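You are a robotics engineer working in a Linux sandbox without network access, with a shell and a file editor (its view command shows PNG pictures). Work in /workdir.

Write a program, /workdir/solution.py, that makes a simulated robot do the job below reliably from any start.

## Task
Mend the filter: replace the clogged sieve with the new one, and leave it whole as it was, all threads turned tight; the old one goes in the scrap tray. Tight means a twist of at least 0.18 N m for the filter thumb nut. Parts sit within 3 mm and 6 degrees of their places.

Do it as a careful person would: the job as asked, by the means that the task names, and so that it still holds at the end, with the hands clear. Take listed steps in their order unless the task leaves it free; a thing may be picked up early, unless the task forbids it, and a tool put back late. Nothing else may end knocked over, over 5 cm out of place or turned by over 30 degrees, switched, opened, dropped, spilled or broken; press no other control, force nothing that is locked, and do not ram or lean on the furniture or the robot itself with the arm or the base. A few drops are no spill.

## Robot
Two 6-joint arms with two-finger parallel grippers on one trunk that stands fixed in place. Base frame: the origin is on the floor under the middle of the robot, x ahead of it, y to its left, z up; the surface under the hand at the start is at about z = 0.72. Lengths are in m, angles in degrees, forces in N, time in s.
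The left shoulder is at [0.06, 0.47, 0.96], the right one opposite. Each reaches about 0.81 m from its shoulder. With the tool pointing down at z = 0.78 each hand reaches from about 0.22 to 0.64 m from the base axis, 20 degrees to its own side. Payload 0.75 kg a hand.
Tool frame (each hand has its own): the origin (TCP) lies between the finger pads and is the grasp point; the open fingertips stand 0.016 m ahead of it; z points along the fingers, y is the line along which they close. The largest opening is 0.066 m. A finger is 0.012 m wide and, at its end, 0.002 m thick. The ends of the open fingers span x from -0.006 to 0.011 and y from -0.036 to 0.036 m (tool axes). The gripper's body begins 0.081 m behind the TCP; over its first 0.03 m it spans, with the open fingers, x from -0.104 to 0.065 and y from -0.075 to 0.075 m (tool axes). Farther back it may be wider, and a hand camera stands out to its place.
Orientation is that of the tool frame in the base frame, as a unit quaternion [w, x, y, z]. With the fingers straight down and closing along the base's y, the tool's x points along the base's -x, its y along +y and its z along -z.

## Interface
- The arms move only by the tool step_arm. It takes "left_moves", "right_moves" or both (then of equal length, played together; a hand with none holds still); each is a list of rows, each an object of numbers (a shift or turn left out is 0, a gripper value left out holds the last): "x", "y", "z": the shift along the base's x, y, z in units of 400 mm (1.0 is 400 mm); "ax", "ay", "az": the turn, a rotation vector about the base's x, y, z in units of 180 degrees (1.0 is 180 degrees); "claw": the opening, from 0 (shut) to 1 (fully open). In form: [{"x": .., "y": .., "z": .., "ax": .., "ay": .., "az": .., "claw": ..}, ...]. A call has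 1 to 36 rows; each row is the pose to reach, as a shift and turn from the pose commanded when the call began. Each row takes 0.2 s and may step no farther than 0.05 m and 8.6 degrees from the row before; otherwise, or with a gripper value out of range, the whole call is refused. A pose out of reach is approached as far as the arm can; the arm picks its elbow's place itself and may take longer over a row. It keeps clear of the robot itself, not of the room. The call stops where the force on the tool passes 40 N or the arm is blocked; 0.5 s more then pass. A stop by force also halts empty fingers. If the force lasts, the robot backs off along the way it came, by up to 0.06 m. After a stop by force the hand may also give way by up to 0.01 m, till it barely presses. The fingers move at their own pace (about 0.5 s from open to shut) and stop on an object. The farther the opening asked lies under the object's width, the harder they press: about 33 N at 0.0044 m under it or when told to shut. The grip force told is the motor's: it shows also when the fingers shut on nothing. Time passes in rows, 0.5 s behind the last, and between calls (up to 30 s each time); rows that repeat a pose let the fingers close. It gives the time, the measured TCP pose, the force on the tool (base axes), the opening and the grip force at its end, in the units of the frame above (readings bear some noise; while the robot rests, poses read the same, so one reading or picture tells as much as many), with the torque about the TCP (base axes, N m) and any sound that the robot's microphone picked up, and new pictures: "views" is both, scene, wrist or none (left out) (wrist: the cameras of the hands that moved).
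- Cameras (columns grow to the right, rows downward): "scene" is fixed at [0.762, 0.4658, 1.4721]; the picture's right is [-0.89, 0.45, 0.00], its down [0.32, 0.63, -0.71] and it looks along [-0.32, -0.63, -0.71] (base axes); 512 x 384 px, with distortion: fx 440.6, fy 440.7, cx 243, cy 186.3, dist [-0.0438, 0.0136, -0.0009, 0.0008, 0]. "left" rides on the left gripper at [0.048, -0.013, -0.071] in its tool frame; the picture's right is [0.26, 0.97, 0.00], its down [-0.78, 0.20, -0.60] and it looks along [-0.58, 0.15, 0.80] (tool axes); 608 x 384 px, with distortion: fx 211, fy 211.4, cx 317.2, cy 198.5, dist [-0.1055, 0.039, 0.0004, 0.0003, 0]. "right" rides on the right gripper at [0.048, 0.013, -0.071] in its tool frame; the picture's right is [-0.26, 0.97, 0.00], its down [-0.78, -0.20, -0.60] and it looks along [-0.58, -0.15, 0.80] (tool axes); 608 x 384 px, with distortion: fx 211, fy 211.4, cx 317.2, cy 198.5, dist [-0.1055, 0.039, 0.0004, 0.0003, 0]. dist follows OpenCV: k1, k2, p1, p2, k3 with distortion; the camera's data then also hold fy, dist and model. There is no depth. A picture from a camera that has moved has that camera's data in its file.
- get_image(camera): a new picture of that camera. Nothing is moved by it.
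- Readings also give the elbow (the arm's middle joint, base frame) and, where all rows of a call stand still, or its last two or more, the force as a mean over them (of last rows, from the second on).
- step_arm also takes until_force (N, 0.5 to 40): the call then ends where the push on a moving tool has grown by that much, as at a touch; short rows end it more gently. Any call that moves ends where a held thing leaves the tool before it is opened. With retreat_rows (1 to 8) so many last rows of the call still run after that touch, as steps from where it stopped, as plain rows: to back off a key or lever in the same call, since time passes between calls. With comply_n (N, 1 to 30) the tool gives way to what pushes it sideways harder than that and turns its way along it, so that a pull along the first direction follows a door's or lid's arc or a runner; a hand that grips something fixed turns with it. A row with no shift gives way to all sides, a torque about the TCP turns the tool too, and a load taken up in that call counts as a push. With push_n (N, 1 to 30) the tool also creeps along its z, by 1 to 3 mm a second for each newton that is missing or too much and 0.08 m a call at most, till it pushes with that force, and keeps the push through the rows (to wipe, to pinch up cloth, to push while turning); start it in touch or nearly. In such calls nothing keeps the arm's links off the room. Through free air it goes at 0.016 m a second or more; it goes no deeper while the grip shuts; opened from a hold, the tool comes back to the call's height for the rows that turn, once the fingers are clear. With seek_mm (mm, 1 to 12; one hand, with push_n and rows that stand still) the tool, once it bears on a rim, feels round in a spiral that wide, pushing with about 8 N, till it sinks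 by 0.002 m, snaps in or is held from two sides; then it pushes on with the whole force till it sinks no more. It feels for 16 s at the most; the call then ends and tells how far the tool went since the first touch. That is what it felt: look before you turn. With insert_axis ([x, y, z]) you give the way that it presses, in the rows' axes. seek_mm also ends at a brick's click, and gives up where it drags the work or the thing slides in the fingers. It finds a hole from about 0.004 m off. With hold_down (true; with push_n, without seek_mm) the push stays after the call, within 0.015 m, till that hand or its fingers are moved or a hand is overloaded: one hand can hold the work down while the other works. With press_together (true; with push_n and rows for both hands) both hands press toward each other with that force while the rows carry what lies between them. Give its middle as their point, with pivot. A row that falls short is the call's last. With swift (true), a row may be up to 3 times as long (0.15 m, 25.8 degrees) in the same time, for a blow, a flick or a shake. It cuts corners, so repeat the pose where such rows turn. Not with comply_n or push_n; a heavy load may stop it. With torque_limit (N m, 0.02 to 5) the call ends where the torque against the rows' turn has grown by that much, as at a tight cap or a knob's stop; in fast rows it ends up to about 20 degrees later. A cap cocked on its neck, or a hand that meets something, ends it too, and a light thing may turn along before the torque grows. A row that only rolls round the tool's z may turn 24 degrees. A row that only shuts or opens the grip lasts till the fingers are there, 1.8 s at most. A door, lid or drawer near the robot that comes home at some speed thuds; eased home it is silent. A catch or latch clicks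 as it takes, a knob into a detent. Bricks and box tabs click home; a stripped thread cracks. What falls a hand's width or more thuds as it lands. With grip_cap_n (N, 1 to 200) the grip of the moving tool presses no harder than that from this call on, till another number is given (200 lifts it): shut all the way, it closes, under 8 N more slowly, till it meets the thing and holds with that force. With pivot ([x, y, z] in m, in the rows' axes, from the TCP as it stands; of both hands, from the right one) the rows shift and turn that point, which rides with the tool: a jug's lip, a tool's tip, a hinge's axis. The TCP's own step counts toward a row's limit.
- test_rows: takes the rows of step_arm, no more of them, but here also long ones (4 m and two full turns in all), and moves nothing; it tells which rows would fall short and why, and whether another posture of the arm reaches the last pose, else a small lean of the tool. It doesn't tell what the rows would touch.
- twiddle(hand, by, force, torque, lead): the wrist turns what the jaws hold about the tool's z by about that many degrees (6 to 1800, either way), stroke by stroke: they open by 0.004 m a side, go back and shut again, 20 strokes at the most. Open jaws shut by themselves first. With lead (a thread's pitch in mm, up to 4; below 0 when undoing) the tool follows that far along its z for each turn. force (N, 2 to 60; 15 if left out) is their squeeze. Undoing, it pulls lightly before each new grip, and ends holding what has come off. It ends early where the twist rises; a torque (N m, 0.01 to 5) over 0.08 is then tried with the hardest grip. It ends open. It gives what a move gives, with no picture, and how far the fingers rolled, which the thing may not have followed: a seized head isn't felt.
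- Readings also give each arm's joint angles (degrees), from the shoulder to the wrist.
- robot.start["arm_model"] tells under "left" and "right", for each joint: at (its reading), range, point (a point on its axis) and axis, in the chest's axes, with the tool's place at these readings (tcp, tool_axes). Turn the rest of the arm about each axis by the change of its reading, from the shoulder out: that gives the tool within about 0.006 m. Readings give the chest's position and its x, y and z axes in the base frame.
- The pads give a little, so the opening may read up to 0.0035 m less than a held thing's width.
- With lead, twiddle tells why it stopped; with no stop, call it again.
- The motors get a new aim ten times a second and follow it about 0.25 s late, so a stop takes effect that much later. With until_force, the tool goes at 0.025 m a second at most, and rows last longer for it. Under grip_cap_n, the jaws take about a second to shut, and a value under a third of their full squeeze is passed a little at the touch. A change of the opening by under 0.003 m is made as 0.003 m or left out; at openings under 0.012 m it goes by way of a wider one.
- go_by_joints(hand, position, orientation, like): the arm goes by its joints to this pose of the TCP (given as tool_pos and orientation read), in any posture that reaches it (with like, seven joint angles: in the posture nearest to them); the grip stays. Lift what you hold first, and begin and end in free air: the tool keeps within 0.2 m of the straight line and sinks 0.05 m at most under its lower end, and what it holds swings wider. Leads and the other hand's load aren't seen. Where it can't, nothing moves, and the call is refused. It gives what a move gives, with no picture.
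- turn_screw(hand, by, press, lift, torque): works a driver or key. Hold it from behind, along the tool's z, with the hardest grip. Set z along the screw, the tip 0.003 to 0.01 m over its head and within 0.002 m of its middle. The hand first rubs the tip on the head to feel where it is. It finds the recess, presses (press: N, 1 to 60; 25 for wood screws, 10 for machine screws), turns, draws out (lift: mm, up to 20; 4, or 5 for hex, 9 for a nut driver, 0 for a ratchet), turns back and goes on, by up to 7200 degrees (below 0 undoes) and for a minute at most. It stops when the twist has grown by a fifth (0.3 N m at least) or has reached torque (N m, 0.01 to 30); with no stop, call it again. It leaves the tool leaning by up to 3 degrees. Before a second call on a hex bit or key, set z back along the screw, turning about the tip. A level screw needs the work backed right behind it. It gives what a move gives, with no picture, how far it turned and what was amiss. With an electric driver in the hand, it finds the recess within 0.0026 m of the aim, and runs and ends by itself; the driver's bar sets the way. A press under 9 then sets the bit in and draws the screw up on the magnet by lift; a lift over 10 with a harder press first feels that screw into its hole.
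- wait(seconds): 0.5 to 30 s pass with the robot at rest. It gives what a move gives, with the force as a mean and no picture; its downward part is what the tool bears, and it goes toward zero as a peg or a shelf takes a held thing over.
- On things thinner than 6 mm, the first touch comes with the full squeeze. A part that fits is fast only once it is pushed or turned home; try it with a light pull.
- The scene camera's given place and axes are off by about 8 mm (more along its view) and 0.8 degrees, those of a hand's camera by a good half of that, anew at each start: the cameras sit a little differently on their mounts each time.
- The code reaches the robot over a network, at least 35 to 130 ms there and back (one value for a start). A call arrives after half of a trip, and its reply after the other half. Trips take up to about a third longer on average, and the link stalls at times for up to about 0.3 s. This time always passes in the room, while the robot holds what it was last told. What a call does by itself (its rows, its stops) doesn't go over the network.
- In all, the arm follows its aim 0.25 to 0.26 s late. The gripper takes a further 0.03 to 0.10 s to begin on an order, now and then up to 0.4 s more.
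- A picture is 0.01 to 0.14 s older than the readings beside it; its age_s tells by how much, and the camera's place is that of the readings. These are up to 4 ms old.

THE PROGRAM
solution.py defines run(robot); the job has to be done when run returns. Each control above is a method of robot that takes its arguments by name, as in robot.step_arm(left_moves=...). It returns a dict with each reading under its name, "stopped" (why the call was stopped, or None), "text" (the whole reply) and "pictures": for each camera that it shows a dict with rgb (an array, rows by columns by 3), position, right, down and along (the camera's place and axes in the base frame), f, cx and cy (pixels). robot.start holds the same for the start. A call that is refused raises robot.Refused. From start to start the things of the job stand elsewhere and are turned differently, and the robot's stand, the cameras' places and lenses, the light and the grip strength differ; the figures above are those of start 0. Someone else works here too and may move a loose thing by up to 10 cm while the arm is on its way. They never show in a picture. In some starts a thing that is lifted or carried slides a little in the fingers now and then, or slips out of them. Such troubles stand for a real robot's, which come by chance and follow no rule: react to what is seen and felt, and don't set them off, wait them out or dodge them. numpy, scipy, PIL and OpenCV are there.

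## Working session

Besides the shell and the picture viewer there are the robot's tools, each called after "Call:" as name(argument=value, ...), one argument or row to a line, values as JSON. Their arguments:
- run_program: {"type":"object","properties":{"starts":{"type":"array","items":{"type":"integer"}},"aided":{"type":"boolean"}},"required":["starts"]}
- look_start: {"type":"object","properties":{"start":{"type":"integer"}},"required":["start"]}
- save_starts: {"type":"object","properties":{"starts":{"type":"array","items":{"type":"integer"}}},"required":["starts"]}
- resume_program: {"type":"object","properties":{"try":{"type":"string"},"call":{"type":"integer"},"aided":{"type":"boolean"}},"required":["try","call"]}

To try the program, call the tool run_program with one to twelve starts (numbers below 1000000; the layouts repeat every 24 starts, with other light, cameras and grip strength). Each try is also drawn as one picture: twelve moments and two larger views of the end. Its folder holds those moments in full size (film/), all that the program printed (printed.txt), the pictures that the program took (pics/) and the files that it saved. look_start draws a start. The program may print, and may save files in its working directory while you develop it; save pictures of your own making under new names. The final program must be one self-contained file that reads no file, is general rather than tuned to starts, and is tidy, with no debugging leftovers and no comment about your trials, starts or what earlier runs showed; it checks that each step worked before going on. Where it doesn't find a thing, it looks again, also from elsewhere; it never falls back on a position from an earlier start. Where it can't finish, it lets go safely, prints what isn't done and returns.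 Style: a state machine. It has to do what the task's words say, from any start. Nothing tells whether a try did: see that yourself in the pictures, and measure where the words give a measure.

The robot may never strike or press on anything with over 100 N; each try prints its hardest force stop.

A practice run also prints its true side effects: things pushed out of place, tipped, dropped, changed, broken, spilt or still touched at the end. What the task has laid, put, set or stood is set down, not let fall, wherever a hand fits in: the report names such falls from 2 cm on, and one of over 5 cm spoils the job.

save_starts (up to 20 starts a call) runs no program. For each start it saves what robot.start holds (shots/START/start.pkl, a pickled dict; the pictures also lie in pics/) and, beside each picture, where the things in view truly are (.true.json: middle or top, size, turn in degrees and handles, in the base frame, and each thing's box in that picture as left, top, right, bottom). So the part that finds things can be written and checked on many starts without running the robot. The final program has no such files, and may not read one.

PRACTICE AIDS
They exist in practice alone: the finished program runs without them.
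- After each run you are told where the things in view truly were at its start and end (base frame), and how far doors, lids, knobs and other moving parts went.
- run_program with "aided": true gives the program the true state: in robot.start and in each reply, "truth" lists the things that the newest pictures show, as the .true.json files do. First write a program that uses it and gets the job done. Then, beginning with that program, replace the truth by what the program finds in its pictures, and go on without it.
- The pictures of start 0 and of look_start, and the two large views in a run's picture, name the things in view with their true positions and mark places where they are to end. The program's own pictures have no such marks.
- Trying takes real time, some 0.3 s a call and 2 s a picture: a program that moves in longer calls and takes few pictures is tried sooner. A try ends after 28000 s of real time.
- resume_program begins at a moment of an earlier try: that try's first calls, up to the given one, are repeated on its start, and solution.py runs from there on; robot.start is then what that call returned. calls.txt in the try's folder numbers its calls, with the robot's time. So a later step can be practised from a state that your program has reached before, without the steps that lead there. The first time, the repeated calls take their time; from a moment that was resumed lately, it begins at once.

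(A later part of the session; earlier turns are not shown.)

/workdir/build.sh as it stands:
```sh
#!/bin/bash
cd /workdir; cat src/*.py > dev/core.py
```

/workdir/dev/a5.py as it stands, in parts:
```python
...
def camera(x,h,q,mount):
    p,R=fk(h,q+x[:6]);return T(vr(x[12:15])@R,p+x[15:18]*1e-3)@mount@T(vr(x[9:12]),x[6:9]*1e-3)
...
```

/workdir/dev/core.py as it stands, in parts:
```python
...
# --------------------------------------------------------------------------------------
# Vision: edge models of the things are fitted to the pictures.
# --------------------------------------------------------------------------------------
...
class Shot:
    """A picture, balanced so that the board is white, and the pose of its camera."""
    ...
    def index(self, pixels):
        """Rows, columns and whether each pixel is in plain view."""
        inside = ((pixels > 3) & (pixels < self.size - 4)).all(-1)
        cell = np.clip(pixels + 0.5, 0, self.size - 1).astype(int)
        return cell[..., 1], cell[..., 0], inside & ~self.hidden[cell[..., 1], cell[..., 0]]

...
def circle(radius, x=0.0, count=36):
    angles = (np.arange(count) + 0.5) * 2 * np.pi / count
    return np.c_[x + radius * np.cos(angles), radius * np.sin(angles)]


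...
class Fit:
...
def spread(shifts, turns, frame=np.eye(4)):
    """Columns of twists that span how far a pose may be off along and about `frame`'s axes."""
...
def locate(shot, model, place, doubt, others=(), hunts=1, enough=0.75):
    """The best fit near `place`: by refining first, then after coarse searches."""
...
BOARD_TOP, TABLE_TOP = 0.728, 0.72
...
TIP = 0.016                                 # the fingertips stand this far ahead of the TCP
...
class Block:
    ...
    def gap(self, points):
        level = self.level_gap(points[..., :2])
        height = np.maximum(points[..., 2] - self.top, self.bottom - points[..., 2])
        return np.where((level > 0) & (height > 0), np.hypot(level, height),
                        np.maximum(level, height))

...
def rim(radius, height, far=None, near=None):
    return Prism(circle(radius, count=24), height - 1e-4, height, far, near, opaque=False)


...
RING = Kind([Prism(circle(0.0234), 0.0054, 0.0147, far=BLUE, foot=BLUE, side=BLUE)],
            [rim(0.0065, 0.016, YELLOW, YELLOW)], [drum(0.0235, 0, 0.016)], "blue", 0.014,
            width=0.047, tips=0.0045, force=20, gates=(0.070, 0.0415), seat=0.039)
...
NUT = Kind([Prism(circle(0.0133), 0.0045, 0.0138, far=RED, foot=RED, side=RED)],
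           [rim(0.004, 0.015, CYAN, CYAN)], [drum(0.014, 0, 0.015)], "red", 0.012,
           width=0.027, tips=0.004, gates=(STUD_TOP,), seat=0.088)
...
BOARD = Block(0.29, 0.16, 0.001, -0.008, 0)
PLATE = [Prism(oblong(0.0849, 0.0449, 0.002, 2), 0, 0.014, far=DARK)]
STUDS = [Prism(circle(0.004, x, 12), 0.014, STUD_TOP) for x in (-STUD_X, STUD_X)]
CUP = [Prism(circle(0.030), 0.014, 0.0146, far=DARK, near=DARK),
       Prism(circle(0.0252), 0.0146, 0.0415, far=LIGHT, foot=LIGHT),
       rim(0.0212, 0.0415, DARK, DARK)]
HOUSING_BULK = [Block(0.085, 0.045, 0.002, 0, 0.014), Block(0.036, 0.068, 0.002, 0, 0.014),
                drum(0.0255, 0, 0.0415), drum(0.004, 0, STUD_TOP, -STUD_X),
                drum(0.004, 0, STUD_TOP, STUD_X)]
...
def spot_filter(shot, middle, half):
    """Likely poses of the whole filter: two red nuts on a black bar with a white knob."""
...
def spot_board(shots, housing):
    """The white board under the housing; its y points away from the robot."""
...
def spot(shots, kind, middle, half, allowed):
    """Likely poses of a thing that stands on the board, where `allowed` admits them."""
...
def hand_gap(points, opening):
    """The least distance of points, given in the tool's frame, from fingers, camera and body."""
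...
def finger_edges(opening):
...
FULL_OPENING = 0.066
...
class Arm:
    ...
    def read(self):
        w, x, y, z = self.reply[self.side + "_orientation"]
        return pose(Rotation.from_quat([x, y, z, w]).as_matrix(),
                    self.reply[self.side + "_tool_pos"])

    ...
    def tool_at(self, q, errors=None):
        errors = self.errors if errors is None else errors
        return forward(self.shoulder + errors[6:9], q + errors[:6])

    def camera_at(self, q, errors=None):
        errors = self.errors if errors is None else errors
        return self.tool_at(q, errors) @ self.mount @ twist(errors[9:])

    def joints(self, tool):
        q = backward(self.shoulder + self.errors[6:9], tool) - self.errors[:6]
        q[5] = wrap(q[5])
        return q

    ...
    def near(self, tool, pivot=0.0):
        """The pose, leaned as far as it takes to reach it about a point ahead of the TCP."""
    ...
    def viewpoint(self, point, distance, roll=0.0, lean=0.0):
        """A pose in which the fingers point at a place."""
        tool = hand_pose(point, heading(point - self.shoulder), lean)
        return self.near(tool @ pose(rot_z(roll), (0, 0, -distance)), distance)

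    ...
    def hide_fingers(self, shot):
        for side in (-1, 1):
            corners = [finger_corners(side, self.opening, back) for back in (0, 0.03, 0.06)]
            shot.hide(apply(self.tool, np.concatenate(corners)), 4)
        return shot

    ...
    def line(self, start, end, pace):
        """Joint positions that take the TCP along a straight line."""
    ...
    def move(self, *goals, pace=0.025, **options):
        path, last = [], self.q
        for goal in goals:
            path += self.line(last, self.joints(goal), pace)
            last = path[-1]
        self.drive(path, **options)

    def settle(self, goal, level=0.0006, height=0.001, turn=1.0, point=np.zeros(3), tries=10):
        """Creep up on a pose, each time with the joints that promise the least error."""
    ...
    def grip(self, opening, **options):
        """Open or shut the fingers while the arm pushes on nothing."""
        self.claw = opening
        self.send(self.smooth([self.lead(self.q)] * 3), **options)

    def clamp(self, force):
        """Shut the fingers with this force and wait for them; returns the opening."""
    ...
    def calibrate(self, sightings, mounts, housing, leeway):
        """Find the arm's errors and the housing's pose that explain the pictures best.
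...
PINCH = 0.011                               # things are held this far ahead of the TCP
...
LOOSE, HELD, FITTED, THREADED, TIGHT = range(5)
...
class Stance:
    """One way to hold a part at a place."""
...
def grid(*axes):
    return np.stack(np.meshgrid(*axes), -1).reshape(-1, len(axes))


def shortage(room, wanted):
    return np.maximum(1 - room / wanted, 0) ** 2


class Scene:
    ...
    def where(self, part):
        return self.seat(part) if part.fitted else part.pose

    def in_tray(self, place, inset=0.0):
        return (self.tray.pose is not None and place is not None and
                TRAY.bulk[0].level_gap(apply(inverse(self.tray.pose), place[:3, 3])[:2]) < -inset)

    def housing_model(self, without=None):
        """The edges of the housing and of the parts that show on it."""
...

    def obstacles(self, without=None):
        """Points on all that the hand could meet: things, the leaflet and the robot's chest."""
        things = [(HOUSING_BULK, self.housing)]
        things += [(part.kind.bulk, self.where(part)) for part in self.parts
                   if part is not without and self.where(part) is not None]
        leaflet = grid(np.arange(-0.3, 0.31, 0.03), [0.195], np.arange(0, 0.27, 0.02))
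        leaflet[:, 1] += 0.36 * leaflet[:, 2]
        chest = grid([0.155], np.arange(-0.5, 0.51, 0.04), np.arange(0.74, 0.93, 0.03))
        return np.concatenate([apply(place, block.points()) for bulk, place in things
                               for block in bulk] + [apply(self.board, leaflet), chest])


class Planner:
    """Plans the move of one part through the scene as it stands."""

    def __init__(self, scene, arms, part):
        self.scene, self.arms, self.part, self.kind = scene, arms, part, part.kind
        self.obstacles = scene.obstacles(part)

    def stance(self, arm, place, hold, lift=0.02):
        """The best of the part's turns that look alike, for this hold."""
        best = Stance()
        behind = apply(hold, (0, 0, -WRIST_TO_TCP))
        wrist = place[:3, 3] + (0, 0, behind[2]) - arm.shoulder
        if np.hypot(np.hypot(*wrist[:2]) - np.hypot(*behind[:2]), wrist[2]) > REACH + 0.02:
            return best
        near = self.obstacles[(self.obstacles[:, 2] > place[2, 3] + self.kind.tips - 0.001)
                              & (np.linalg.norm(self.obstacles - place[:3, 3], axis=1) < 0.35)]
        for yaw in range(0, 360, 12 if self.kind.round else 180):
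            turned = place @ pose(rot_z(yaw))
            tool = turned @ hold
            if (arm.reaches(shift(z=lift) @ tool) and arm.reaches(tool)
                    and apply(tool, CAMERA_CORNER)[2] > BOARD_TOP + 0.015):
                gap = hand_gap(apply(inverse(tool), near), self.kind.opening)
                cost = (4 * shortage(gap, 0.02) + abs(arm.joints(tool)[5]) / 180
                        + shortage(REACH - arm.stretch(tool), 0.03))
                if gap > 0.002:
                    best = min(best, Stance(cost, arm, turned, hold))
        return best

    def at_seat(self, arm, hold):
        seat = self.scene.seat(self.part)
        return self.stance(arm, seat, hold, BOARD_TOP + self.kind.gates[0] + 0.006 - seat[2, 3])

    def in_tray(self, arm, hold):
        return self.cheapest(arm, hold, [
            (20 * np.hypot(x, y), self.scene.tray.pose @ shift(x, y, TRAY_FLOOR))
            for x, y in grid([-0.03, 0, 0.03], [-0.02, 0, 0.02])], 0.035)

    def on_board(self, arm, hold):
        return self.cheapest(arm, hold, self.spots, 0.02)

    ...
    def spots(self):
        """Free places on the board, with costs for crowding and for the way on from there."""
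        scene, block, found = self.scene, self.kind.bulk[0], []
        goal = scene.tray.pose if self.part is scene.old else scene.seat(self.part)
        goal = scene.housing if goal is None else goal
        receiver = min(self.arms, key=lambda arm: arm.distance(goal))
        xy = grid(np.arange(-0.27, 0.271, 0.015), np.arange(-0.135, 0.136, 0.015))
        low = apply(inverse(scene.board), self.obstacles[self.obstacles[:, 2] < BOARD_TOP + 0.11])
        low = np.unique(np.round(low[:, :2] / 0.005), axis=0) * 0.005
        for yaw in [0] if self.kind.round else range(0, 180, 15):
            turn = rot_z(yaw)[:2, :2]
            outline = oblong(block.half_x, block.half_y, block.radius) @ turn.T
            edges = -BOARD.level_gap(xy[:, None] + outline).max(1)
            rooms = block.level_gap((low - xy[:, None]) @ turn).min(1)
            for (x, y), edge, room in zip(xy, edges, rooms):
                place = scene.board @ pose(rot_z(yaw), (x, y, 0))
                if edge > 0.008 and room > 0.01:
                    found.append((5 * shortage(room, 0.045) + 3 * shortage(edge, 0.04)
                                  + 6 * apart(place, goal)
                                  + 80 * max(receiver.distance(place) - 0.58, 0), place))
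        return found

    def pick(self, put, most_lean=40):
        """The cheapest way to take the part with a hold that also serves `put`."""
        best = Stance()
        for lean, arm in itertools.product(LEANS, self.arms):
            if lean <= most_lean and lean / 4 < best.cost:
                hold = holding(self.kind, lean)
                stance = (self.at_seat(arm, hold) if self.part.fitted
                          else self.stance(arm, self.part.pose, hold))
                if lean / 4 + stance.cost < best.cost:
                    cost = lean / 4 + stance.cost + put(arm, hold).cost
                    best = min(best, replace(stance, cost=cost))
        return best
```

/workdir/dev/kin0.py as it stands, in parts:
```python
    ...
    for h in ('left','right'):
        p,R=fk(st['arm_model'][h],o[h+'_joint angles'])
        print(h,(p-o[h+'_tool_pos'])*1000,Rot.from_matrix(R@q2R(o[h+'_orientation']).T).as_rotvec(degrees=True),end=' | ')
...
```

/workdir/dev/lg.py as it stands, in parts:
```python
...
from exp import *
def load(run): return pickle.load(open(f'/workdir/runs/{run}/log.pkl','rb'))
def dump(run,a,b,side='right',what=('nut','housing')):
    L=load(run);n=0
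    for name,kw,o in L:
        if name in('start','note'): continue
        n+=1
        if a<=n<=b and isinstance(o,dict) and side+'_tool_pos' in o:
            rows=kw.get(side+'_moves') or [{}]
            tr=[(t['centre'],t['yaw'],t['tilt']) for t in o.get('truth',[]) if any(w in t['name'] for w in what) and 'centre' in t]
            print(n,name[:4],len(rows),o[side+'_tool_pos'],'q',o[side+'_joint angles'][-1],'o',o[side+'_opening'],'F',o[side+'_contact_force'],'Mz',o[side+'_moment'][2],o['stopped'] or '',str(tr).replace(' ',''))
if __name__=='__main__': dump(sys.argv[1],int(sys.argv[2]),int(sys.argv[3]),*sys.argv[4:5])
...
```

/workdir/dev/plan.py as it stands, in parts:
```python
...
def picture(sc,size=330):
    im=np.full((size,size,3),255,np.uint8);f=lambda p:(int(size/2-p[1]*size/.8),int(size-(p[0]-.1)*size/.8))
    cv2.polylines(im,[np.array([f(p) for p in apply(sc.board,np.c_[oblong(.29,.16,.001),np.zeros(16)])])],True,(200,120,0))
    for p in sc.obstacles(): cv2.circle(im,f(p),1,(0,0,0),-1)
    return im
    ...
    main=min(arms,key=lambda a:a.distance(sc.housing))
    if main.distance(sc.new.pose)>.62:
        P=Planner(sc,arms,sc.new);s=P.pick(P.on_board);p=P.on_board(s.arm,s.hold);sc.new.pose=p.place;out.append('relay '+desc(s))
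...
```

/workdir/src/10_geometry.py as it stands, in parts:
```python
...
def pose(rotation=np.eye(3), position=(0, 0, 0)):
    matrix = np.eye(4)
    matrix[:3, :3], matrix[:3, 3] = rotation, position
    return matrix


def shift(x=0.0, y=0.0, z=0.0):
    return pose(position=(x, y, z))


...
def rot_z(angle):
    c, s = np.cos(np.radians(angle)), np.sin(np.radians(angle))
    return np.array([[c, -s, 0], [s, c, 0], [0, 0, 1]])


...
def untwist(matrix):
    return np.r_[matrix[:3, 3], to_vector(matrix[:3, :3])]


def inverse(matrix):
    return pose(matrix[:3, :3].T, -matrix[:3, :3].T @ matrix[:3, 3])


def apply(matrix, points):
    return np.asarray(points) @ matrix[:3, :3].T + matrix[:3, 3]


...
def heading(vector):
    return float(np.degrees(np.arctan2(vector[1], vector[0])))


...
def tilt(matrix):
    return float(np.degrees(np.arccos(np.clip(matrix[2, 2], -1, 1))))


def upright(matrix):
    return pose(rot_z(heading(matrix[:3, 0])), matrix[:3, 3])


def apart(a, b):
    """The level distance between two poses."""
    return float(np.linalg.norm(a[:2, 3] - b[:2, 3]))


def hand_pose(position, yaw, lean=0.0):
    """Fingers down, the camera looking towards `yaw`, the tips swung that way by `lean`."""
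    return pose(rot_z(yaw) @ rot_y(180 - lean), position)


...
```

View /workdir/tmp/a.png

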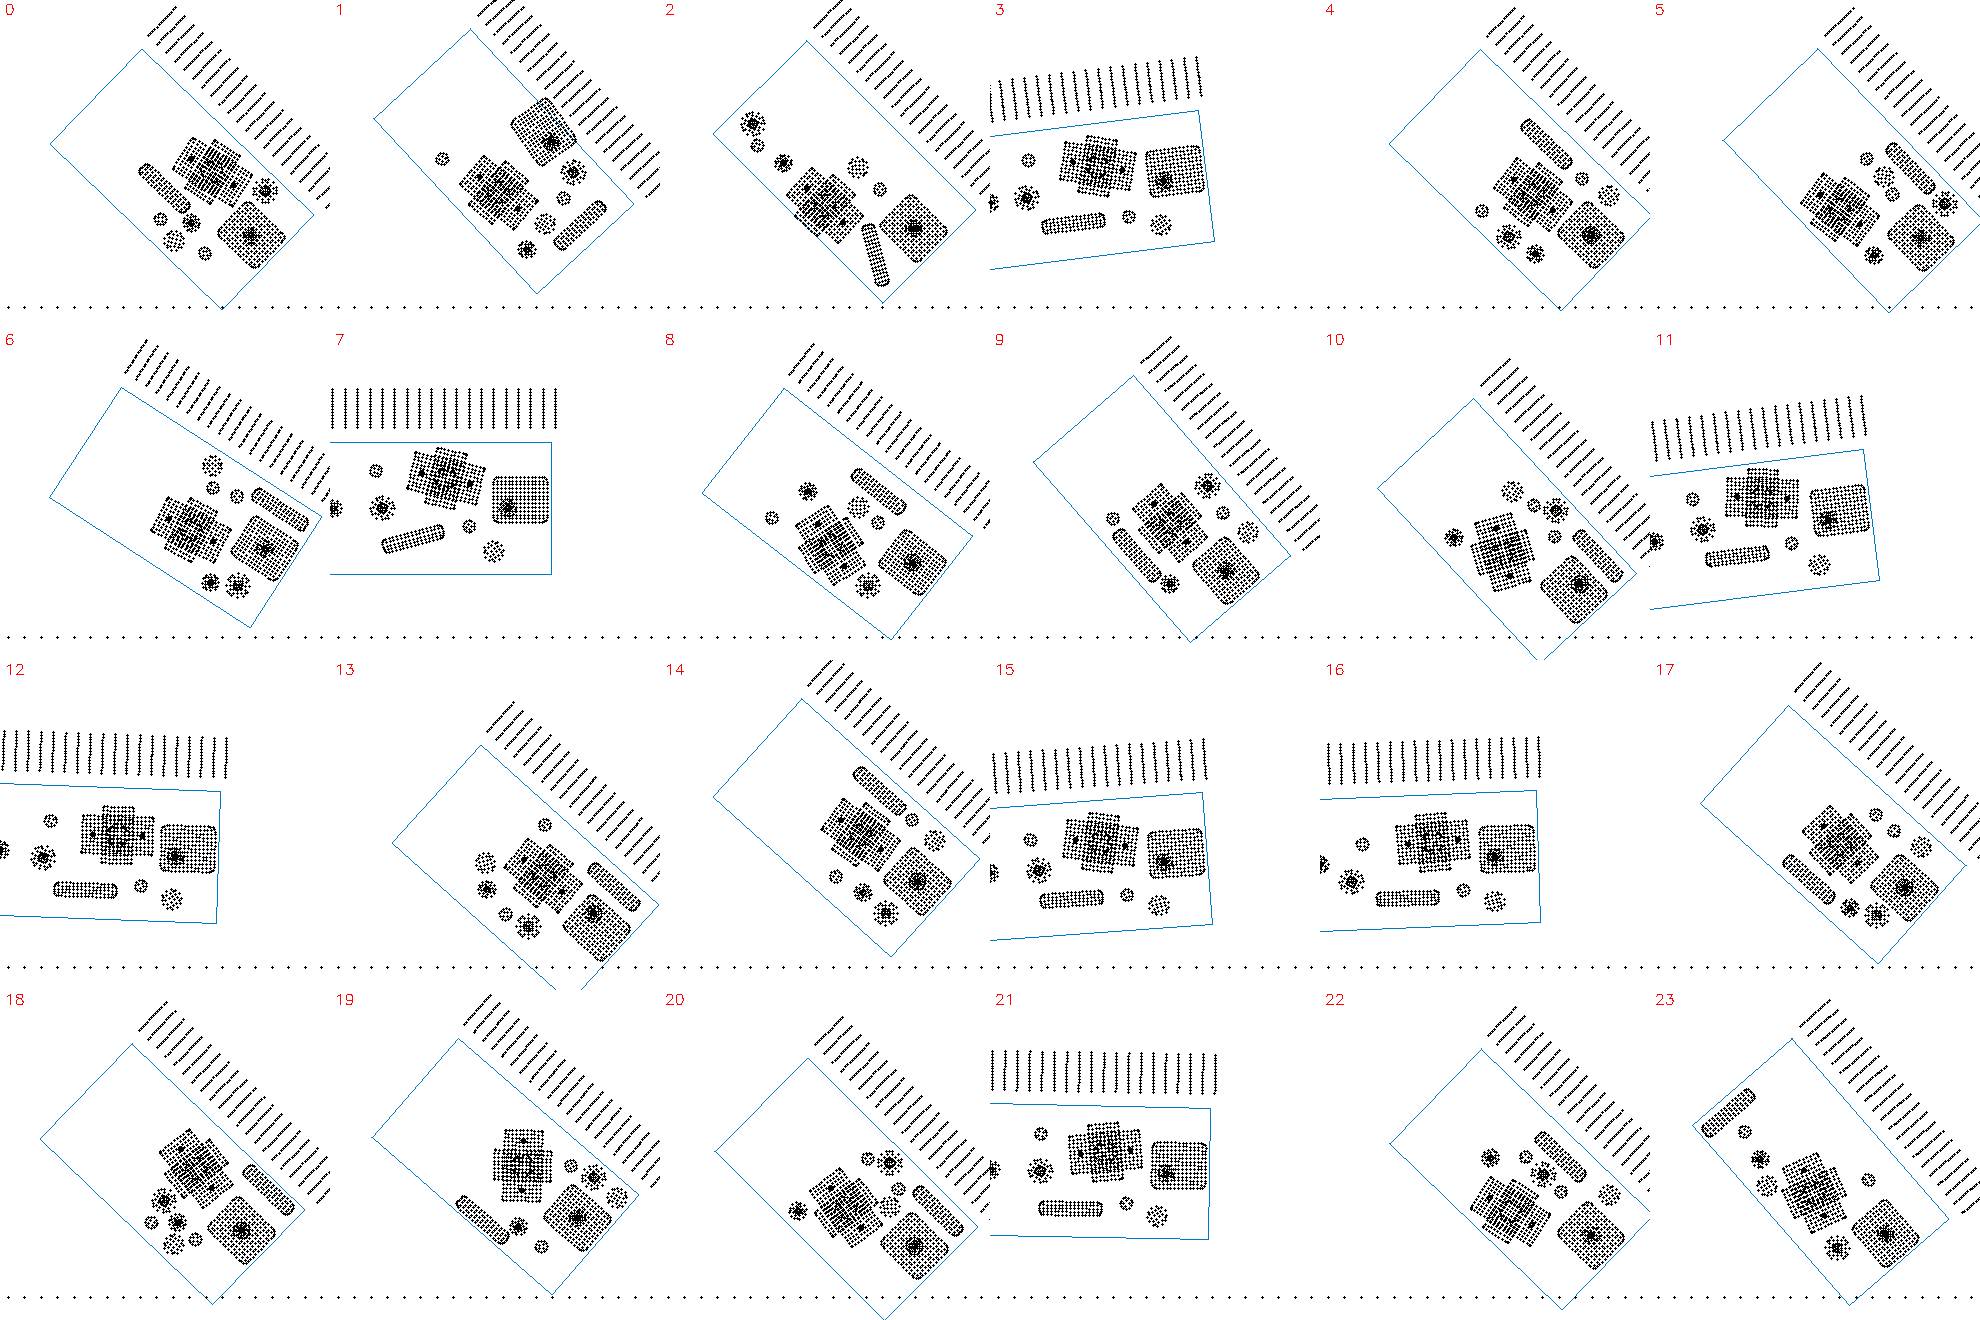

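```bash
cd /workdir && python3 - <<'E'
p='src/50_scene.py';s=open(p).read()
s=s.replace('''                if edge > 0.008 and room > 0.01:
                    found.append((5 * shortage(room, 0.045) + 3 * shortage(edge, 0.04)
                                  + 6 * apart(place, goal)
                                  + 80 * max(receiver.distance(place) - 0.58, 0), place))''','''                if edge > 0.012 and room > 0.01:
                    beyond = np.maximum(receiver.distance(place) - np.array([0.58, 0.62]), 0)
                    found.append((8 * shortage(room, 0.045) + 4 * shortage(edge, 0.04)
                                  + 6 * apart(place, goal) + beyond @ (15, 100), place))''')
s=s.replace("cost = (4 * shortage(gap, 0.02)","cost = (6 * shortage(gap, 0.02)")
s=s.replace("lean / 4","lean / 6")
a=s.index('    def obstacles(');b=s.index('class Planner')
s=s[:a]+'''    def occluders(self, without=None):
        return [(part.kind.model, self.where(part)) for part in self.parts
                if part is not without and self.where(part) is not None]

    def obstacles(self, without=None):
        """Points on all that the hand could meet: the robot's chest, the things, the leaflet."""
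        chest = grid([0.155], np.arange(-0.5, 0.51, 0.04), np.arange(0.74, 0.93, 0.03))
        if self.board is None:
            return chest
        things = [(HOUSING_BULK, self.housing)]
        things += [(part.kind.bulk, self.where(part)) for part in self.parts
                   if part is not without and self.where(part) is not None]
        leaflet = grid(np.arange(-0.3, 0.31, 0.03), [0.195], np.arange(0, 0.27, 0.02))
        leaflet[:, 1] += 0.36 * leaflet[:, 2]
        return np.concatenate([apply(place, block.points()) for bulk, place in things
                               for block in bulk] + [apply(self.board, leaflet), chest])

    def vacant(self, xy, part):
        """Whether a part could stand at these places, on or beside the board."""
        def level_gap(block, place):
            return block.level_gap((xy - place[:2, 3]) @ place[:2, :2])

        others = [(HOUSING_BULK[0], self.housing)]
        others += [(other.kind.bulk[0], other.pose) for other in self.parts
                   if other is not part and other.state == LOOSE and other.pose is not None
                   and (other is not self.tray or part.kind is NUT)]
        return np.all([level_gap(BOARD, self.board) < 0.05]
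                      + [level_gap(*other) > 0.005 for other in others], 0)


'''+s[b:]
open(p,'w').write(s)
p='src/10_geometry.py';s=open(p).read()
a=s.index('def upright(');b=s.index('def apart(')
s=s[:a]+'''def levelled(matrix, point, height):
    """The upright pose at this height that agrees with `matrix` at one of its points."""
    result = pose(rot_z(heading(matrix[:3, 0])), (0, 0, height))
    result[:2, 3] = (apply(matrix, point) - apply(result, point))[:2]
    return result


'''+s[b:]
open(p,'w').write(s)
p='dev/plan.py';s=open(p).read()
s=s.replace("if main.distance(sc.new.pose)>.62:","if not any(a.distance(sc.new.pose)<.63 and a.distance(sc.housing)<.62 for a in arms):")
open(p,'w').write(s)
E
cat > src/60_job.py <<'E'


# --------------------------------------------------------------------------------------
# The job: a state machine. Each state is a method that returns the next one.
# --------------------------------------------------------------------------------------

HOVER = 0.04
PITCH = 0.00125
STROKE = 165
MOST_SETBACKS = 25


class Setback(Exception):
    """A step did not come out as it should."""


class Job:
    def __init__(self, robot):
        self.robot, self.scene = robot, Scene()
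        self.arms = [Arm(robot, side) for side in ("left", "right")]
        self.arm = self.part = self.hold = None
        self.measured, self.setbacks = [], 0
        self.scene_offset = np.eye(4)

    def run(self, state):
        while state is not None:
            self.checkpoint(state)  # DEV
            try:
                state = state()
            except (Setback, Interrupted, self.robot.Refused) as trouble:
                print("Setback:", trouble)
                self.setbacks += 1
                state = self.recover if self.setbacks < MOST_SETBACKS else None

    # ---- moving

    def use(self, arm):
        """Make room for this arm."""
        for other in self.arms:
            if other is not arm:
                self.park(other)
        self.arm = arm
        return arm

    def park(self, arm):
        goal = hand_pose((0.3, 0.96 * arm.shoulder[1], 1.05), 0)
        if apart(arm.tool, goal) > 0.05:
            self.arm = arm
            self.travel(goal)

    def travel(self, goal):
        """Take the hand to a pose by the lowest way that clears everything."""
        arm, start = self.arm, self.arm.tool
        held = self.part if self.hold is not None else None
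        obstacles = self.scene.obstacles(held)

        def clearance(tool):
            gaps = [hand_gap(apply(inverse(tool), obstacles), max(arm.claw, arm.opening))]
            if held:
                points = apply(self.hold @ inverse(tool), obstacles)
                gaps += [block.gap(points).min() for block in held.kind.bulk]
            return min(gaps)

        for height in np.arange(min(start[2, 3], goal[2, 3]), 1.08, 0.008):
            up, over = (arm.near(shift(z=max(height - end[2, 3], 0)) @ end) for end in (start, goal))
            path = [arm.joints(up)] + arm.line(arm.joints(up), arm.joints(over), 0.015)
            if all(clearance(arm.tool_at(q)) > 0.014 for q in path):
                break
        if up[2, 3] - start[2, 3] > 0.003:
            arm.move(up)
        arm.move(over)
        if over[2, 3] - goal[2, 3] > 0.003:
            arm.move(arm.near(goal), pace=0.015)

    def approach(self, tool, above):
        """Go straight down to a pose, and steady the hand on the way."""
        self.arm.move(self.arm.near(shift(z=above) @ tool), pace=0.012)
        self.arm.settle(self.arm.near(shift(z=above) @ tool), 0.0015, 0.003, 2)
        self.arm.move(shift(z=0.002) @ tool, pace=0.008)

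    def lower(self, place):
        """Put the held part on what lies under `place`; returns how far over it it rests."""
        for depth in (0.004, 0.009):
            self.arm.move(shift(z=-depth) @ place @ self.hold, pace=0.004, free=False)
            over = self.held_pose()[2, 3] - place[2, 3]
            if over > 0.002 - depth:
                break
        return over

    def release(self):
        self.arm.grip(self.part.kind.opening)
        self.hold = None
        self.arm.move(self.arm.near(shift(z=HOVER) @ self.arm.tool), pace=0.01)

    # ---- seeing

    def look(self):
        return self.arm.hide_fingers(self.arm.look())

    def scene_shot(self):
        shot = Shot(self.robot.get_image(camera="scene")["pictures"]["scene"])
        shot.camera = self.scene_offset @ shot.camera
        return shot

    def held_pose(self):
        return self.arm.tool @ inverse(self.hold)

    def track(self, shot):
        """Correct the housing's pose, above all at the seat of the part in hand."""
        scene, part = self.scene, self.part
        point = (part.x, 0, part.kind.gates[0])
        held = [] if self.hold is None else [(part.kind.model, self.held_pose())]
        for far, hunts in ((1, 1), (4, 3), (20, 6)):
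            doubt = spread([0.002 * far, 0.002 * far, 0.0007], [0.3, 0.3, 1 + 0.5 * far],
                           shift(*point))
            fit = locate(shot, scene.housing_model(), scene.housing, doubt, held, hunts, 0.55)
            self.say("track", fit, scene.housing)  # DEV
            if fit.quality > 0.5 and fit.count > 50:
                scene.housing = levelled(fit.pose, point, BOARD_TOP)
                return
        raise Setback("the housing doesn't show as it should")

    def recognise(self, shot, part, guess):
        """The pose of a loose part if it stands upright near `guess`."""
        kind, scene = part.kind, self.scene
        point = (0, 0, kind.tips)
        fit = locate(shot, kind.model + kind.holes, guess,
                     spread([0.004, 0.004, 0.001], [0.5, 0.5, 3], shift(*point)),
                     scene.occluders(part) + [(PLATE + STUDS + CUP, scene.housing)])
        self.say("recognise " + part.name, fit, guess)  # DEV
        if fit.quality > 0.55 and fit.count >= 30:
            return levelled(fit.pose, point, guess[2, 3])

    def candidates(self, shots, part):
        scene = self.scene
        found = spot(shots, part.kind, scene.board[:3, 3], 0.38, lambda xy: scene.vacant(xy, part))
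        return [guess for score, guess in found if score > 0.55]

    def find(self, shot, part):
        """Look for a loose part where it was, then all over the picture."""
        place = None if part.pose is None else self.recognise(shot, part, part.pose)
        if place is None:
            for guess in self.candidates([shot], part):
                place = self.recognise(shot, part, guess)
                if place is not None:
                    break
        if place is not None:
            part.pose = place
        return place is not None

    def check_hold(self, shot):
        """See how the part lies in the fingers."""
        kind, pinch = self.part.kind, self.hold @ shift(z=PINCH)
        for doubt, hunts, needed in ((spread([0.0015, 0.0004, 0.001], [0.4, 1, 0.4], pinch), 1, 0.6),
                                     (spread([0.005, 0.0006, 0.005], [1, 8, 1], pinch), 3, 0.45)):
            fit = locate(shot, kind.model + kind.holes, self.held_pose(), doubt, (), hunts)
            self.say("hold", fit, self.held_pose())  # DEV
            if fit.quality > needed:
                self.hold = inverse(fit.pose) @ self.arm.tool
                return
        raise Setback(f"the {self.part.name} doesn't show in the fingers")

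    # ---- states: getting to know the scene

    def find_filter(self):
        scene = self.scene
        shot = Shot(self.robot.start["pictures"]["scene"])
        score, place = spot_filter(shot, (0.48, 0.03), 0.42)[0]
        if score < 0.6:
            raise Setback("the filter doesn't show")
        scene.housing, scene.board = place, spot_board([shot], place)[1]
        return self.survey

    def survey(self):
        """Calibrate both arms on the filter, then map the board."""
        scene, rough = self.scene, self.scene.housing
        first, second = sorted(self.arms, key=lambda arm: arm.distance(rough))
        shots = self.measure(first, 0.1)
        self.scene_offset = shift(*(scene.housing - rough)[:3, 3])
        shots += self.measure(second, 0.0005)
        shots.append(self.scene_shot())
        scene.board = spot_board(shots, scene.housing)[1]
        for part in (scene.tray, scene.new):
            part.pose = next(iter(self.candidates(shots, part)), None)
        return self.choose

    def measure(self, arm, leeway):
        """Calibrate an arm by looking at the filter from several sides; returns the pictures."""
        scene, model = self.scene, self.scene.housing_model()
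        sightings, mounts, shots = [], [], []
        self.use(arm)
        for distance, roll, lean in ((0.15, 0, 0), (0.12, 70, 0), (0.12, 150, 0), (0.1, 0, 15),
                                     (0.12, -70, 0), (0.11, -150, 0), (0.1, 0, -8)):
            self.travel(arm.viewpoint(apply(scene.housing, (0, 0, 0.06)), distance, roll, lean))
            shot = arm.look()
            if len(mounts) < 4:
                shot.camera = inverse(arm.tool) @ shot.camera
                size = 1 if mounts else 2.5
                fit = locate(shot, finger_edges(arm.opening), np.eye(4), spread(
                    0.0024 * size, 0.25 * size, shift(*shot.camera[:3, 3])), hunts=3)
                self.say("fingers", fit, np.eye(4))  # DEV
                if fit.quality > 0.6:
                    mounts.append((inverse(shot.camera) @ fit.pose, fit.information))
                    scene.housing = arm.calibrate(sightings, mounts, scene.housing, leeway)
                shot.camera = arm.camera_at(arm.q)
            shots.append((arm.hide_fingers(shot), arm.q))
            fit = self.sight_filter(shot, model, len(sightings) > 1)
            self.say("sight", fit, scene.housing)  # DEV
            if fit.quality > 0.62:
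                sightings.append((arm.q, inverse(shot.camera) @ fit.pose, fit.information))
                scene.housing = arm.calibrate(sightings, mounts, scene.housing, leeway)
        if len(sightings) < 4 or not mounts:
            raise Setback(f"the {arm.side} hand's camera doesn't show the filter well enough")
        for shot, q in shots:
            shot.camera = arm.camera_at(q)
        return [shot for shot, _ in shots]

    def sight_filter(self, shot, model, trusted):
        housing, fits = self.scene.housing, []
        if trusted:
            frame = shift(*apply(inverse(housing), self.arm.tool[:3, 3]))
            fits.append(locate(shot, model, housing, spread(0.003, 1.2, frame), hunts=2))
        if not fits or fits[0].quality < 0.65:
            guess = spot_filter(shot, housing[:3, 3], 0.16)[0][1]
            if guess[:3, 0] @ housing[:3, 0] < 0:
                guess = guess @ pose(rot_z(180))
            doubt = spread([0.004, 0.004, 0.007], [3.5, 3.5, 3], shift(z=0.093))
            fits.append(locate(shot, model, guess, doubt, hunts=5))
        return max(fits, key=lambda fit: fit.quality)

    def search(self):
        """Look for a loose part: from the scene camera, then from over the board."""
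        scene, part = self.scene, self.part
        places = self.candidates([self.scene_shot()], part)
        places += [scene.board @ shift(x, y) for x in (0, -0.19, 0.19) for y in (-0.08, 0.08)]
        for place in places:
            arm = self.use(min(self.arms, key=lambda arm: arm.distance(place)))
            arm.claw = FULL_OPENING
            self.travel(arm.viewpoint(place[:3, 3], 0.16))
            if self.find(self.look(), part):
                return self.choose
        raise Setback(f"the {part.name} isn't to be found")

    # ---- states: deciding

    def choose(self):
        """The next step, by what is where."""
        scene = self.scene
        for self.part in (scene.tray, scene.new):
            if not self.part.fitted and self.part.pose is None:
                return self.search
        if scene.old.fitted:
            if scene.bar.fitted and not any(arm.distance(scene.new.pose) < 0.63 and
                                            arm.distance(scene.housing) < 0.62 for arm in self.arms):
                self.part = scene.new
                return self.take
            self.part = next(part for part in scene.cover[::-1] + [scene.old] if part.fitted)
            return self.take if self.part.state == FITTED else self.unscrew
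        if not scene.in_tray(scene.old.pose):
            self.part = scene.old
            return self.search if scene.old.pose is None else self.take
        for self.part in [scene.new] + scene.cover:
            if not self.part.fitted:
                return self.search if self.part.pose is None else self.take
            if self.part.kind is NUT and self.part.state == FITTED:
                return self.screw_on
        for self.part in scene.nuts:
            if self.part.state != TIGHT:
                return self.tighten
        return self.finish

    def recover(self):
        for arm in self.arms:
            arm.anchored = False
        return None

    def finish(self):
        for arm in self.arms:
            self.park(arm)

    # ---- states: moving parts

    def take(self):
        scene, part, kind = self.scene, self.part, self.part.kind
        planner, stance = Planner(scene, self.arms, part), Stance()
        if part is scene.old:
            stance, self.onward = planner.pick(planner.in_tray), self.scrap
        elif not scene.old.fitted and not part.fitted:
            stance, self.onward = planner.pick(planner.at_seat, 15), self.fit
        if stance.arm is None:
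            stance, self.onward = planner.pick(planner.on_board), self.set_down
        if stance.arm is None:
            raise Setback(f"no hand can take the {part.name}")
        arm, believed = self.use(stance.arm), scene.where(part)
        arm.claw = kind.opening
        self.travel(shift(z=HOVER) @ stance.place @ stance.hold)
        shot = self.look()
        if part.fitted:
            self.track(shot)
        elif not self.find(shot, part):
            part.pose = None
            return self.choose
        change = scene.where(part) @ inverse(believed)
        if apart(change @ believed, believed) > 0.012:
            return self.choose
        if kind.round:
            change = shift(*(scene.where(part) - believed)[:3, 3])
        place = change @ stance.place
        tool = place @ stance.hold
        self.approach(tool, 0.018)
        arm.settle(tool, 0.001, 0.0008, 1.0, point=np.array([0, 0, PINCH]))
        hold = inverse(place) @ arm.tool
        if abs(arm.clamp(kind.force) - kind.width) > 0.004:
            raise Setback(f"the fingers missed the {part.name}")
        self.hold = hold @ shift(y=-apply(inverse(hold), (0, 0, kind.tips))[1] * -1)
        lift = BOARD_TOP + kind.gates[0] + 0.008 - place[2, 3] if part.fitted else 0.02
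        arm.move(shift(z=0.009) @ tool, pace=0.004, free=False)
        if arm.tool[2, 3] - tool[2, 3] < 0.003:
            raise Setback(f"the {part.name} doesn't come up")
        part.state, part.pose = HELD, None
        arm.move(arm.near(shift(z=lift) @ tool), pace=0.008)
        return self.onward

    def set_down(self):
        return self.put(Planner(self.scene, self.arms, self.part).on_board(self.arm, self.hold))

    def scrap(self):
        return self.put(Planner(self.scene, self.arms, self.part).in_tray(self.arm, self.hold))

    def put(self, stance):
        arm, part = self.arm, self.part
        if stance.arm is None:
            raise Setback(f"there is no place for the {part.name}")
        self.travel(shift(z=HOVER) @ stance.place @ self.hold)
        self.check_hold(self.look())
        self.approach(shift(z=0.002) @ stance.place @ self.hold, 0.012)
        over = self.lower(stance.place)
        self.say("rests %.1f" % (over * 1e3))  # DEV
        part.state, part.pose = LOOSE, levelled(self.held_pose(), (0, 0, 0), stance.place[2, 3])
        self.release()
        if not self.scene.in_tray(part.pose) and not self.find(self.look(), part):
            part.pose = None
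        return self.choose

    def fit(self):
        scene, arm, part, kind = self.scene, self.arm, self.part, self.part.kind
        stance = Planner(scene, self.arms, part).at_seat(arm, self.hold)
        if stance.arm is None:
            return self.set_down
        turn = pose((inverse(scene.housing) @ stance.place)[:3, :3])

        def place(height):
            return scene.housing @ shift(part.x, 0, height) @ turn

        self.travel(place(kind.gates[0] + 0.02) @ self.hold)
        arm.move(arm.near(place(kind.gates[0] + 0.008) @ self.hold), pace=0.008)
        shot = self.look()
        self.check_hold(shot)
        self.track(shot)
        for gate in kind.gates:
            self.enter(place(gate))
        over = self.lower(place(kind.seat + part.rise))
        self.say("rests %.1f" % (over * 1e3))  # DEV
        if over > 0.003:
            raise Setback(f"the {part.name} doesn't go home")
        part.state = FITTED
        self.release()
        self.track(self.look())
        return self.choose

    def enter(self, gate):
        """Take the held part's foot down past a rim."""
        arm, foot = self.arm, inverse(self.hold)[:3, 3]
        for offset in np.r_[[(0, 0)] * 2, circle(0.001, count=6), circle(0.002, count=8)]:
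            goal = shift(*offset) @ gate @ self.hold
            arm.move(shift(z=0.003) @ goal, pace=0.006)
            arm.settle(shift(z=0.0025) @ goal, 0.0005, 0.0015, 0.8, point=foot)
            self.say("over gate", Fit(self.held_pose(), 0, 0, 0), gate)  # DEV
            arm.move(shift(z=-0.006) @ goal, pace=0.002, free=False)
            self.say("in gate", Fit(self.held_pose(), 0, 0, 0), gate)  # DEV
            if self.held_pose()[2, 3] < gate[2, 3] - (0.003 if self.part.kind is not RING or gate[2, 3] > .78 else 0.0015):
                return
        raise Setback(f"the {self.part.name} doesn't go in")

    # ---- states: the nuts

    def nut_pose(self, roll):
        """The pose in which the fingers hold the nut with the wrist at this roll."""
        arm, nut = self.arm, self.part
        point = apply(self.scene.seat(nut), (0, 0, NUT.tips + TIP - PINCH))
        tool = arm.near(hand_pose(point, heading(point - arm.shoulder)) @ shift(z=-PINCH), PINCH)
        dip = 0.02 * np.sin(np.radians(tilt(tool)))
        q = arm.joints(shift(z=max(dip + 0.002 - NUT.tips - nut.rise, 0)) @ tool)
        q[5] = roll
        return arm.tool_at(q)

    def go_to_nut(self, roll):
        seat = self.scene.seat(self.part)
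        arm = self.use(min(self.arms, key=lambda arm: arm.distance(seat)))
        arm.claw = NUT.opening
        self.travel(shift(z=HOVER) @ self.nut_pose(roll))
        self.track(self.look())
        self.approach(self.nut_pose(roll), 0.016)

    def grasp_nut(self, roll, force):
        arm = self.arm
        if abs(arm.q[5] - roll) > 20:
            arm.grip(NUT.opening)
            arm.move(shift(z=0.005) @ arm.tool)
            arm.grip(NUT.opening)
            arm.roll(roll)
        self.track(self.look())
        error = arm.settle(self.nut_pose(roll), 0.0007, 0.001, 1.5, point=np.array([0, 0, PINCH]))
        if abs(arm.clamp(force) - NUT.width) > 0.004:
            raise Setback("the fingers missed the nut")
        self.say("grasped %.1f" % error)  # DEV

    def nut_is_free(self):
        """Pull at the nut lightly."""
        arm, tool = self.arm, self.arm.tool
        arm.move(shift(z=0.007) @ tool, pace=0.004, free=False)
        self.say("pull %.1f" % ((arm.tool[2, 3] - tool[2, 3]) * 1e3))  # DEV
        if arm.tool[2, 3] - tool[2, 3] < 0.0035:
            return False
        arm.move(shift(z=-0.001) @ tool, pace=0.004, free=False)
        return True

    def leave_nut(self):
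        self.arm.grip(NUT.opening)
        self.arm.move(self.arm.near(shift(z=0.03) @ self.arm.tool), pace=0.01)

    def unscrew(self):
        nut = self.part
        self.go_to_nut(STROKE)
        for _ in range(14):
            self.grasp_nut(STROKE, 33 if nut.state == TIGHT else 14)
            if nut.state == TIGHT:
                self.arm.roll(STROKE - 40)
                self.say("broke")  # DEV
            for roll in (90, 0, -90):  # DEV
                self.arm.roll(roll, grip_cap_n=14.0)  # DEV
                self.say("roll", Fit(self.arm.tool, 0, 0, 0), self.nut_pose(roll))  # DEV
            self.arm.roll(-STROKE, grip_cap_n=14.0)
            nut.state, nut.rise = THREADED, min(nut.rise + PITCH * 2 * STROKE / 360, 0.008)
            if nut.rise > 0.004 and self.nut_is_free():
                nut.state = FITTED
                self.leave_nut()
                return self.choose
        raise Setback("the nut doesn't come off")

    def screw_on(self):
        return None

    def tighten(self):
        return None


def run(robot):
    job = Job(robot)
    job.run(job.find_filter)
E
python3 - <<'E'
p='/workdir/src/60_job.py';s=open(p).read()
s=s.replace("self.hold = hold @ shift(y=-apply(inverse(hold), (0, 0, kind.tips))[1] * -1)","self.hold = hold @ shift(y=apply(inverse(hold), (0, 0, kind.tips))[1])")
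open(p,'w').write(s)
E
cat > dev/harness.py <<'E'
import pickle,time,io,os,numpy as np
np.set_printoptions(precision=4,suppress=True,linewidth=170)
class Logged:
    def __init__(s,robot,n=0):
        s._r=robot;s.Refused=robot.Refused;s.start=robot.start;s.log=[('start',{},robot.start)];s.n=n;s.lastreply=robot.start;s.things={}
    def __getattr__(s,n):
        def f(**kw):
            s.n+=1
            try: o=getattr(s._r,n)(**kw)
            except s.Refused as e:
                s.log.append((n,kw,('refused',str(e))));print('REFUSED',s.n,n,e);raise
            k=dict(o);k['n']=s.n
            if 'pictures' in k: k['pictures']={c:{a:(b if a!='rgb' else ('jpg',__import__('cv2').imencode('.png',np.asarray(b,np.uint8))[1])) for a,b in p.items()} for c,p in k['pictures'].items()}
            s.log.append((n,kw,k));s.lastreply=o
            if o.get('stopped'): print('STOPPED',s.n,o['stopped'])
            return o
        return f
    def note(s,k,v): s.log.append(('note',k,v))
    def save(s): pickle.dump(s.log,open('log.pkl','wb'))
    def tr(s,n):
        return [(t['centre'],t['yaw'],t['tilt']) for t in s.lastreply.get('truth',[]) if n in t['name'] and 'centre' in t]
E
cat > dev/devjob.py <<'E'
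import core,pickle,io,time,copy
from core import *
from harness import *
KINDS={n:k for n,k in vars(core).items() if isinstance(k,Kind)}
class P(pickle.Pickler):
    def persistent_id(s,o):
        if isinstance(o,Logged): return 'robot'
        if isinstance(o,Kind): return [n for n,k in KINDS.items() if k is o][0]
        if isinstance(o,dict) and 'pictures' in o: return ('reply',{k:v for k,v in o.items() if k not in('pictures','truth','arm_model')})
class DevJob(Job):
    stop_at=None
    def checkpoint(s,state):
        r=s.robot;name=state.__name__
        print('== %d t%.0f %s %s [%.0fs]'%(r.n,r.lastreply.get('time_s',0),name,(s.part.name+' %+.2f'%s.part.x) if s.part else '',time.process_time()),flush=True)
        if name!='choose':
            os.makedirs('cp',exist_ok=True)
            with open('cp/%04d_%s.pkl'%(r.n,name),'wb') as f: P(f).dump((s,name))
    def say(s,text,fit=None,ref=None):
        a=s.arm;o=a.reply;t=''
        if fit is not None:
            d=untwist(inverse(ref)@fit.pose);t='q%.2f n%d [%.1f %.1f %.1f | %.1f %.1f %.1f]'%(fit.quality,fit.count,*(d[:3]*1e3),*d[3:])
        tr=''
        if s.part is not None and s.scene.housing is not None:
            c=s.robot.tr(s.part.name)
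            if c: tr=str(min(c,key=lambda e:np.hypot(*(np.array(e[0][:2])-a.tool[:2,3])))).replace(' ','')
        print('  ',s.robot.n,a.side[0],text,t,'o%.1f'%(a.opening*1e3),'F',str(o[a.side+'_contact_force']).replace(' ',''),'Mz',o[a.side+'_moment'][2],tr)
        if fit is not None and fit.count: s.robot.note('fit',dict(text=text,n=s.robot.n,pose=fit.pose,ref=ref,part=s.part.name if s.part else None,camera=a.camera_at(a.q),tool=a.tool,opening=a.opening,quality=fit.quality,model=s.scene.housing_model() if text in('track','sight') else None))
def load_cp(path,robot):
    class U(pickle.Unpickler):
        def persistent_load(s,p): return robot if p=='robot' else p[1] if isinstance(p,tuple) else KINDS[p]
    return U(open(path,'rb')).load()
def start(robot,cp=None,cls=DevJob,state=None):
    robot=Logged(robot,int(os.path.basename(cp)[:4]) if cp else 0)
    try:
        if cp:
            job,name=load_cp('/workdir/runs/'+cp,robot);job.__class__=cls
        else: job,name=cls(robot),'find_filter'
        job.run(getattr(job,state or name))
    finally: robot.save()
E
cat > solution.py <<'E'
import sys;sys.path.insert(0,'/workdir/dev')
from devjob import *
def run(robot): start(robot)
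E
./build.sh; timeout 500 python3 dev/plan.py | cut -c1-210
```

```text
0 relay l l25 r-7 c5.4 |  nut r l0 r4 c1.4 |  nut r l9 r-5 c3.4 |  bar r l12 r-22 c8.6 | dome r l20 r-9 c8.8 | ring r l0 r-6 c7.9 | ieve r l0 r-6 c1.0 | new r l0 r-4 c1.0 3s
1 relay l l35 r3 c7.9 |  nut r l0 r1 c0.8 |  nut l l6 r-0 c2.2 |  bar r l4 r1 c3.6 | dome r l4 r1 c4.3 | ring r l9 r-52 c10.4 | ieve r l4 r1 c4.4 | new l l9 r25 c2.7 2s
2 relay l l30 r-6 c6.5 |  nut r l0 r-4 c0.8 |  nut l l2 r1 c1.7 |  bar r l4 r7 c11.2 | dome l l15 r-6 c9.5 | ring r l0 r-5 c14.7 | ieve r l0 r-5 c1.5 | new l l2 r-12 c1.6 3s
3  nut l l0 r9 c1.5 |  nut l l0 r-4 c0.9 |  bar l l0 r62 c2.0 | dome l l0 r14 c1.3 | ring l l0 r14 c3.6 | ieve l l15 r-30 c4.6 | new l l0 r-0 c0.9 2s
4 relay l l30 r7 c6.8 |  nut r l0 r3 c1.8 |  nut r l2 r5 c1.9 |  bar r l0 r-8 c4.8 | dome r l20 r6 c6.8 | ring r l0 r4 c6.2 | ieve r l0 r4 c1.0 | new r l0 r-37 c1.6 3s
5 relay l l35 r11 c10.0 |  nut r l0 r-2 c0.8 |  nut r l2 r-2 c1.9 |  bar r l0 r-2 c4.6 | dome r l9 r-2 c5.9 | ring r l0 r-2 c8.7 | ieve r l0 r-2 c1.0 | new r l0 r-36 c1.4 3s
6 relay l l15 r-4 c5.8 |  nut r l0 r-4 c0.9 |  nut r l6 r-1 c3.1 |  bar r l0 r-14 c7.9 | dome r l0 r-2 c3.9 | ring NONE | ieve r l0 r-2 c1.0 | new r l0 r-35 c1.2 2s
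7  nut l l15 r-12 c3.5 |  nut l l0 r0 c1.2 |  bar l l12 r73 c4.8 | dome l l4 r-5 c2.4 | ring l l4 r20 c5.6 | ieve l l20 r-25 c5.0 | new l l4 r-5 c2.1 2s
8  nut r l0 r2 c0.9 |  nut l l2 r1 c1.6 |  bar r l0 r23 c2.8 | dome r l6 r-1 c4.1 | ring r l0 r-1 c7.0 | ieve r l0 r-1 c1.0 | new l l12 r2 c3.2 3s
9 relay l l25 r2 c6.2 |  nut r l0 r-3 c0.8 |  nut l l15 r-6 c3.7 |  bar r l6 r9 c6.9 | dome r l0 r-4 c4.6 | ring r l0 r-4 c8.5 | ieve r l0 r-4 c1.2 | new r l0 r-26 c1.3 3s
10 relay l l20 r-7 c7.9 |  nut r l0 r-5 c1.0 |  nut r l0 r-1 c1.0 |  bar r l0 r39 c7.2 | dome r l6 r3 c4.2 | ring r l0 r3 c9.4 | ieve r l0 r3 c1.6 | new r l15 r-25 c5.2 5s
11  nut l l6 r1 c2.0 |  nut l l0 r-1 c0.9 |  bar l l0 r54 c2.0 | dome l l0 r6 c1.7 | ring l l0 r6 c3.5 | ieve l l15 r-40 c4.3 | new l l0 r-3 c1.0 2s
12  nut l l4 r-1 c1.8 |  nut l l0 r-3 c0.8 |  bar l l0 r51 c2.0 | dome l l0 r3 c1.1 | ring l l0 r3 c3.5 | ieve l l9 r-38 c3.7 | new l l0 r-3 c1.0 2s
13 relay l l6 r-1 c2.5 |  nut r l0 r-2 c1.9 |  nut r l0 r-2 c2.9 |  bar r l0 r-2 c5.4 | dome r l9 r-2 c5.0 | ring r l0 r-2 c10.6 | ieve r l0 r-2 c1.9 | new r l0 r-0 c1.0 9s
14 relay l l30 r10 c6.7 |  nut r l0 r-1 c1.3 |  nut r l12 r2 c4.3 |  bar r l0 r-11 c5.1 | dome r l0 r1 c7.3 | ring r l0 r1 c8.6 | ieve r l0 r1 c1.0 | new r l0 r-5 c1.0 2s
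15  nut l l0 r3 c0.9 |  nut l l0 r2 c0.8 |  bar l l0 r57 c2.0 | dome l l0 r9 c1.8 | ring l l0 r9 c3.6 | ieve l l6 r-31 c3.2 | new l l0 r2 c0.9 2s
16  nut l l0 r4 c1.1 |  nut l l0 r1 c0.8 |  bar l l0 r44 c1.9 | dome l l0 r-4 c1.4 | ring l l0 r-4 c3.5 | ieve l l9 r-47 c3.6 | new l l0 r4 c1.0 2s
17 relay l l25 r9 c5.9 |  nut r l0 r3 c1.0 |  nut r l15 r3 c5.1 |  bar r l0 r3 c4.5 | dome r l15 r4 c6.8 | ring r l0 r3 c8.5 | ieve r l0 r3 c1.1 | new r l0 r-25 c1.3 2s
18 relay l l15 r-4 c4.3 |  nut r l0 r-5 c1.0 |  nut r l15 r7 c6.1 |  bar r l30 r15 c19.0 | dome r l0 r-6 c5.2 | ring r l0 r-6 c10.5 | ieve r l0 r-6 c1.1 | new r l0 r0 c1.1 5s
19 relay l l20 r-8 c5.0 |  nut r l0 r3 c1.5 |  nut r l12 r-7 c4.1 |  bar r l9 r51 c5.9 | dome r l25 r38 c16.1 | ring r l0 r-2 c8.8 | ieve r l0 r-2 c1.4 | new r l0 r-4 c1.4 2s
20 relay l l15 r7 c7.2 |  nut r l0 r-6 c0.9 |  nut r l4 r3 c1.6 |  bar r l0 r16 c7.0 | dome r l0 r4 c4.0 | ring l l9 r40 c14.9 | ieve r l0 r4 c1.6 | new l l9 r-0 c2.5 4s
21  nut l l9 r-6 c2.9 |  nut l l0 r4 c0.8 |  bar l l0 r47 c2.2 | dome l l0 r-1 c1.7 | ring l l0 r-1 c3.5 | ieve l l15 r-47 c4.6 | new l l0 r-3 c1.1 2s
22 relay l l30 r5 c8.3 |  nut r l0 r-5 c0.8 |  nut r l0 r-4 c1.1 |  bar r l0 r-5 c3.7 | dome r l12 r-6 c5.7 | ring r l0 r-5 c7.0 | ieve r l0 r-5 c1.1 | new r l9 r-14 c3.3 3s
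23 relay l l25 r3 c5.4 |  nut r l0 r-3 c0.9 |  nut l l6 r0 c2.8 |  bar l l9 r-82 c8.1 | dome r l6 r6 c4.1 | ring l l0 r-29 c5.8 | ieve r l0 r6 c2.0 | new l l4 r6 c1.6 4s
```

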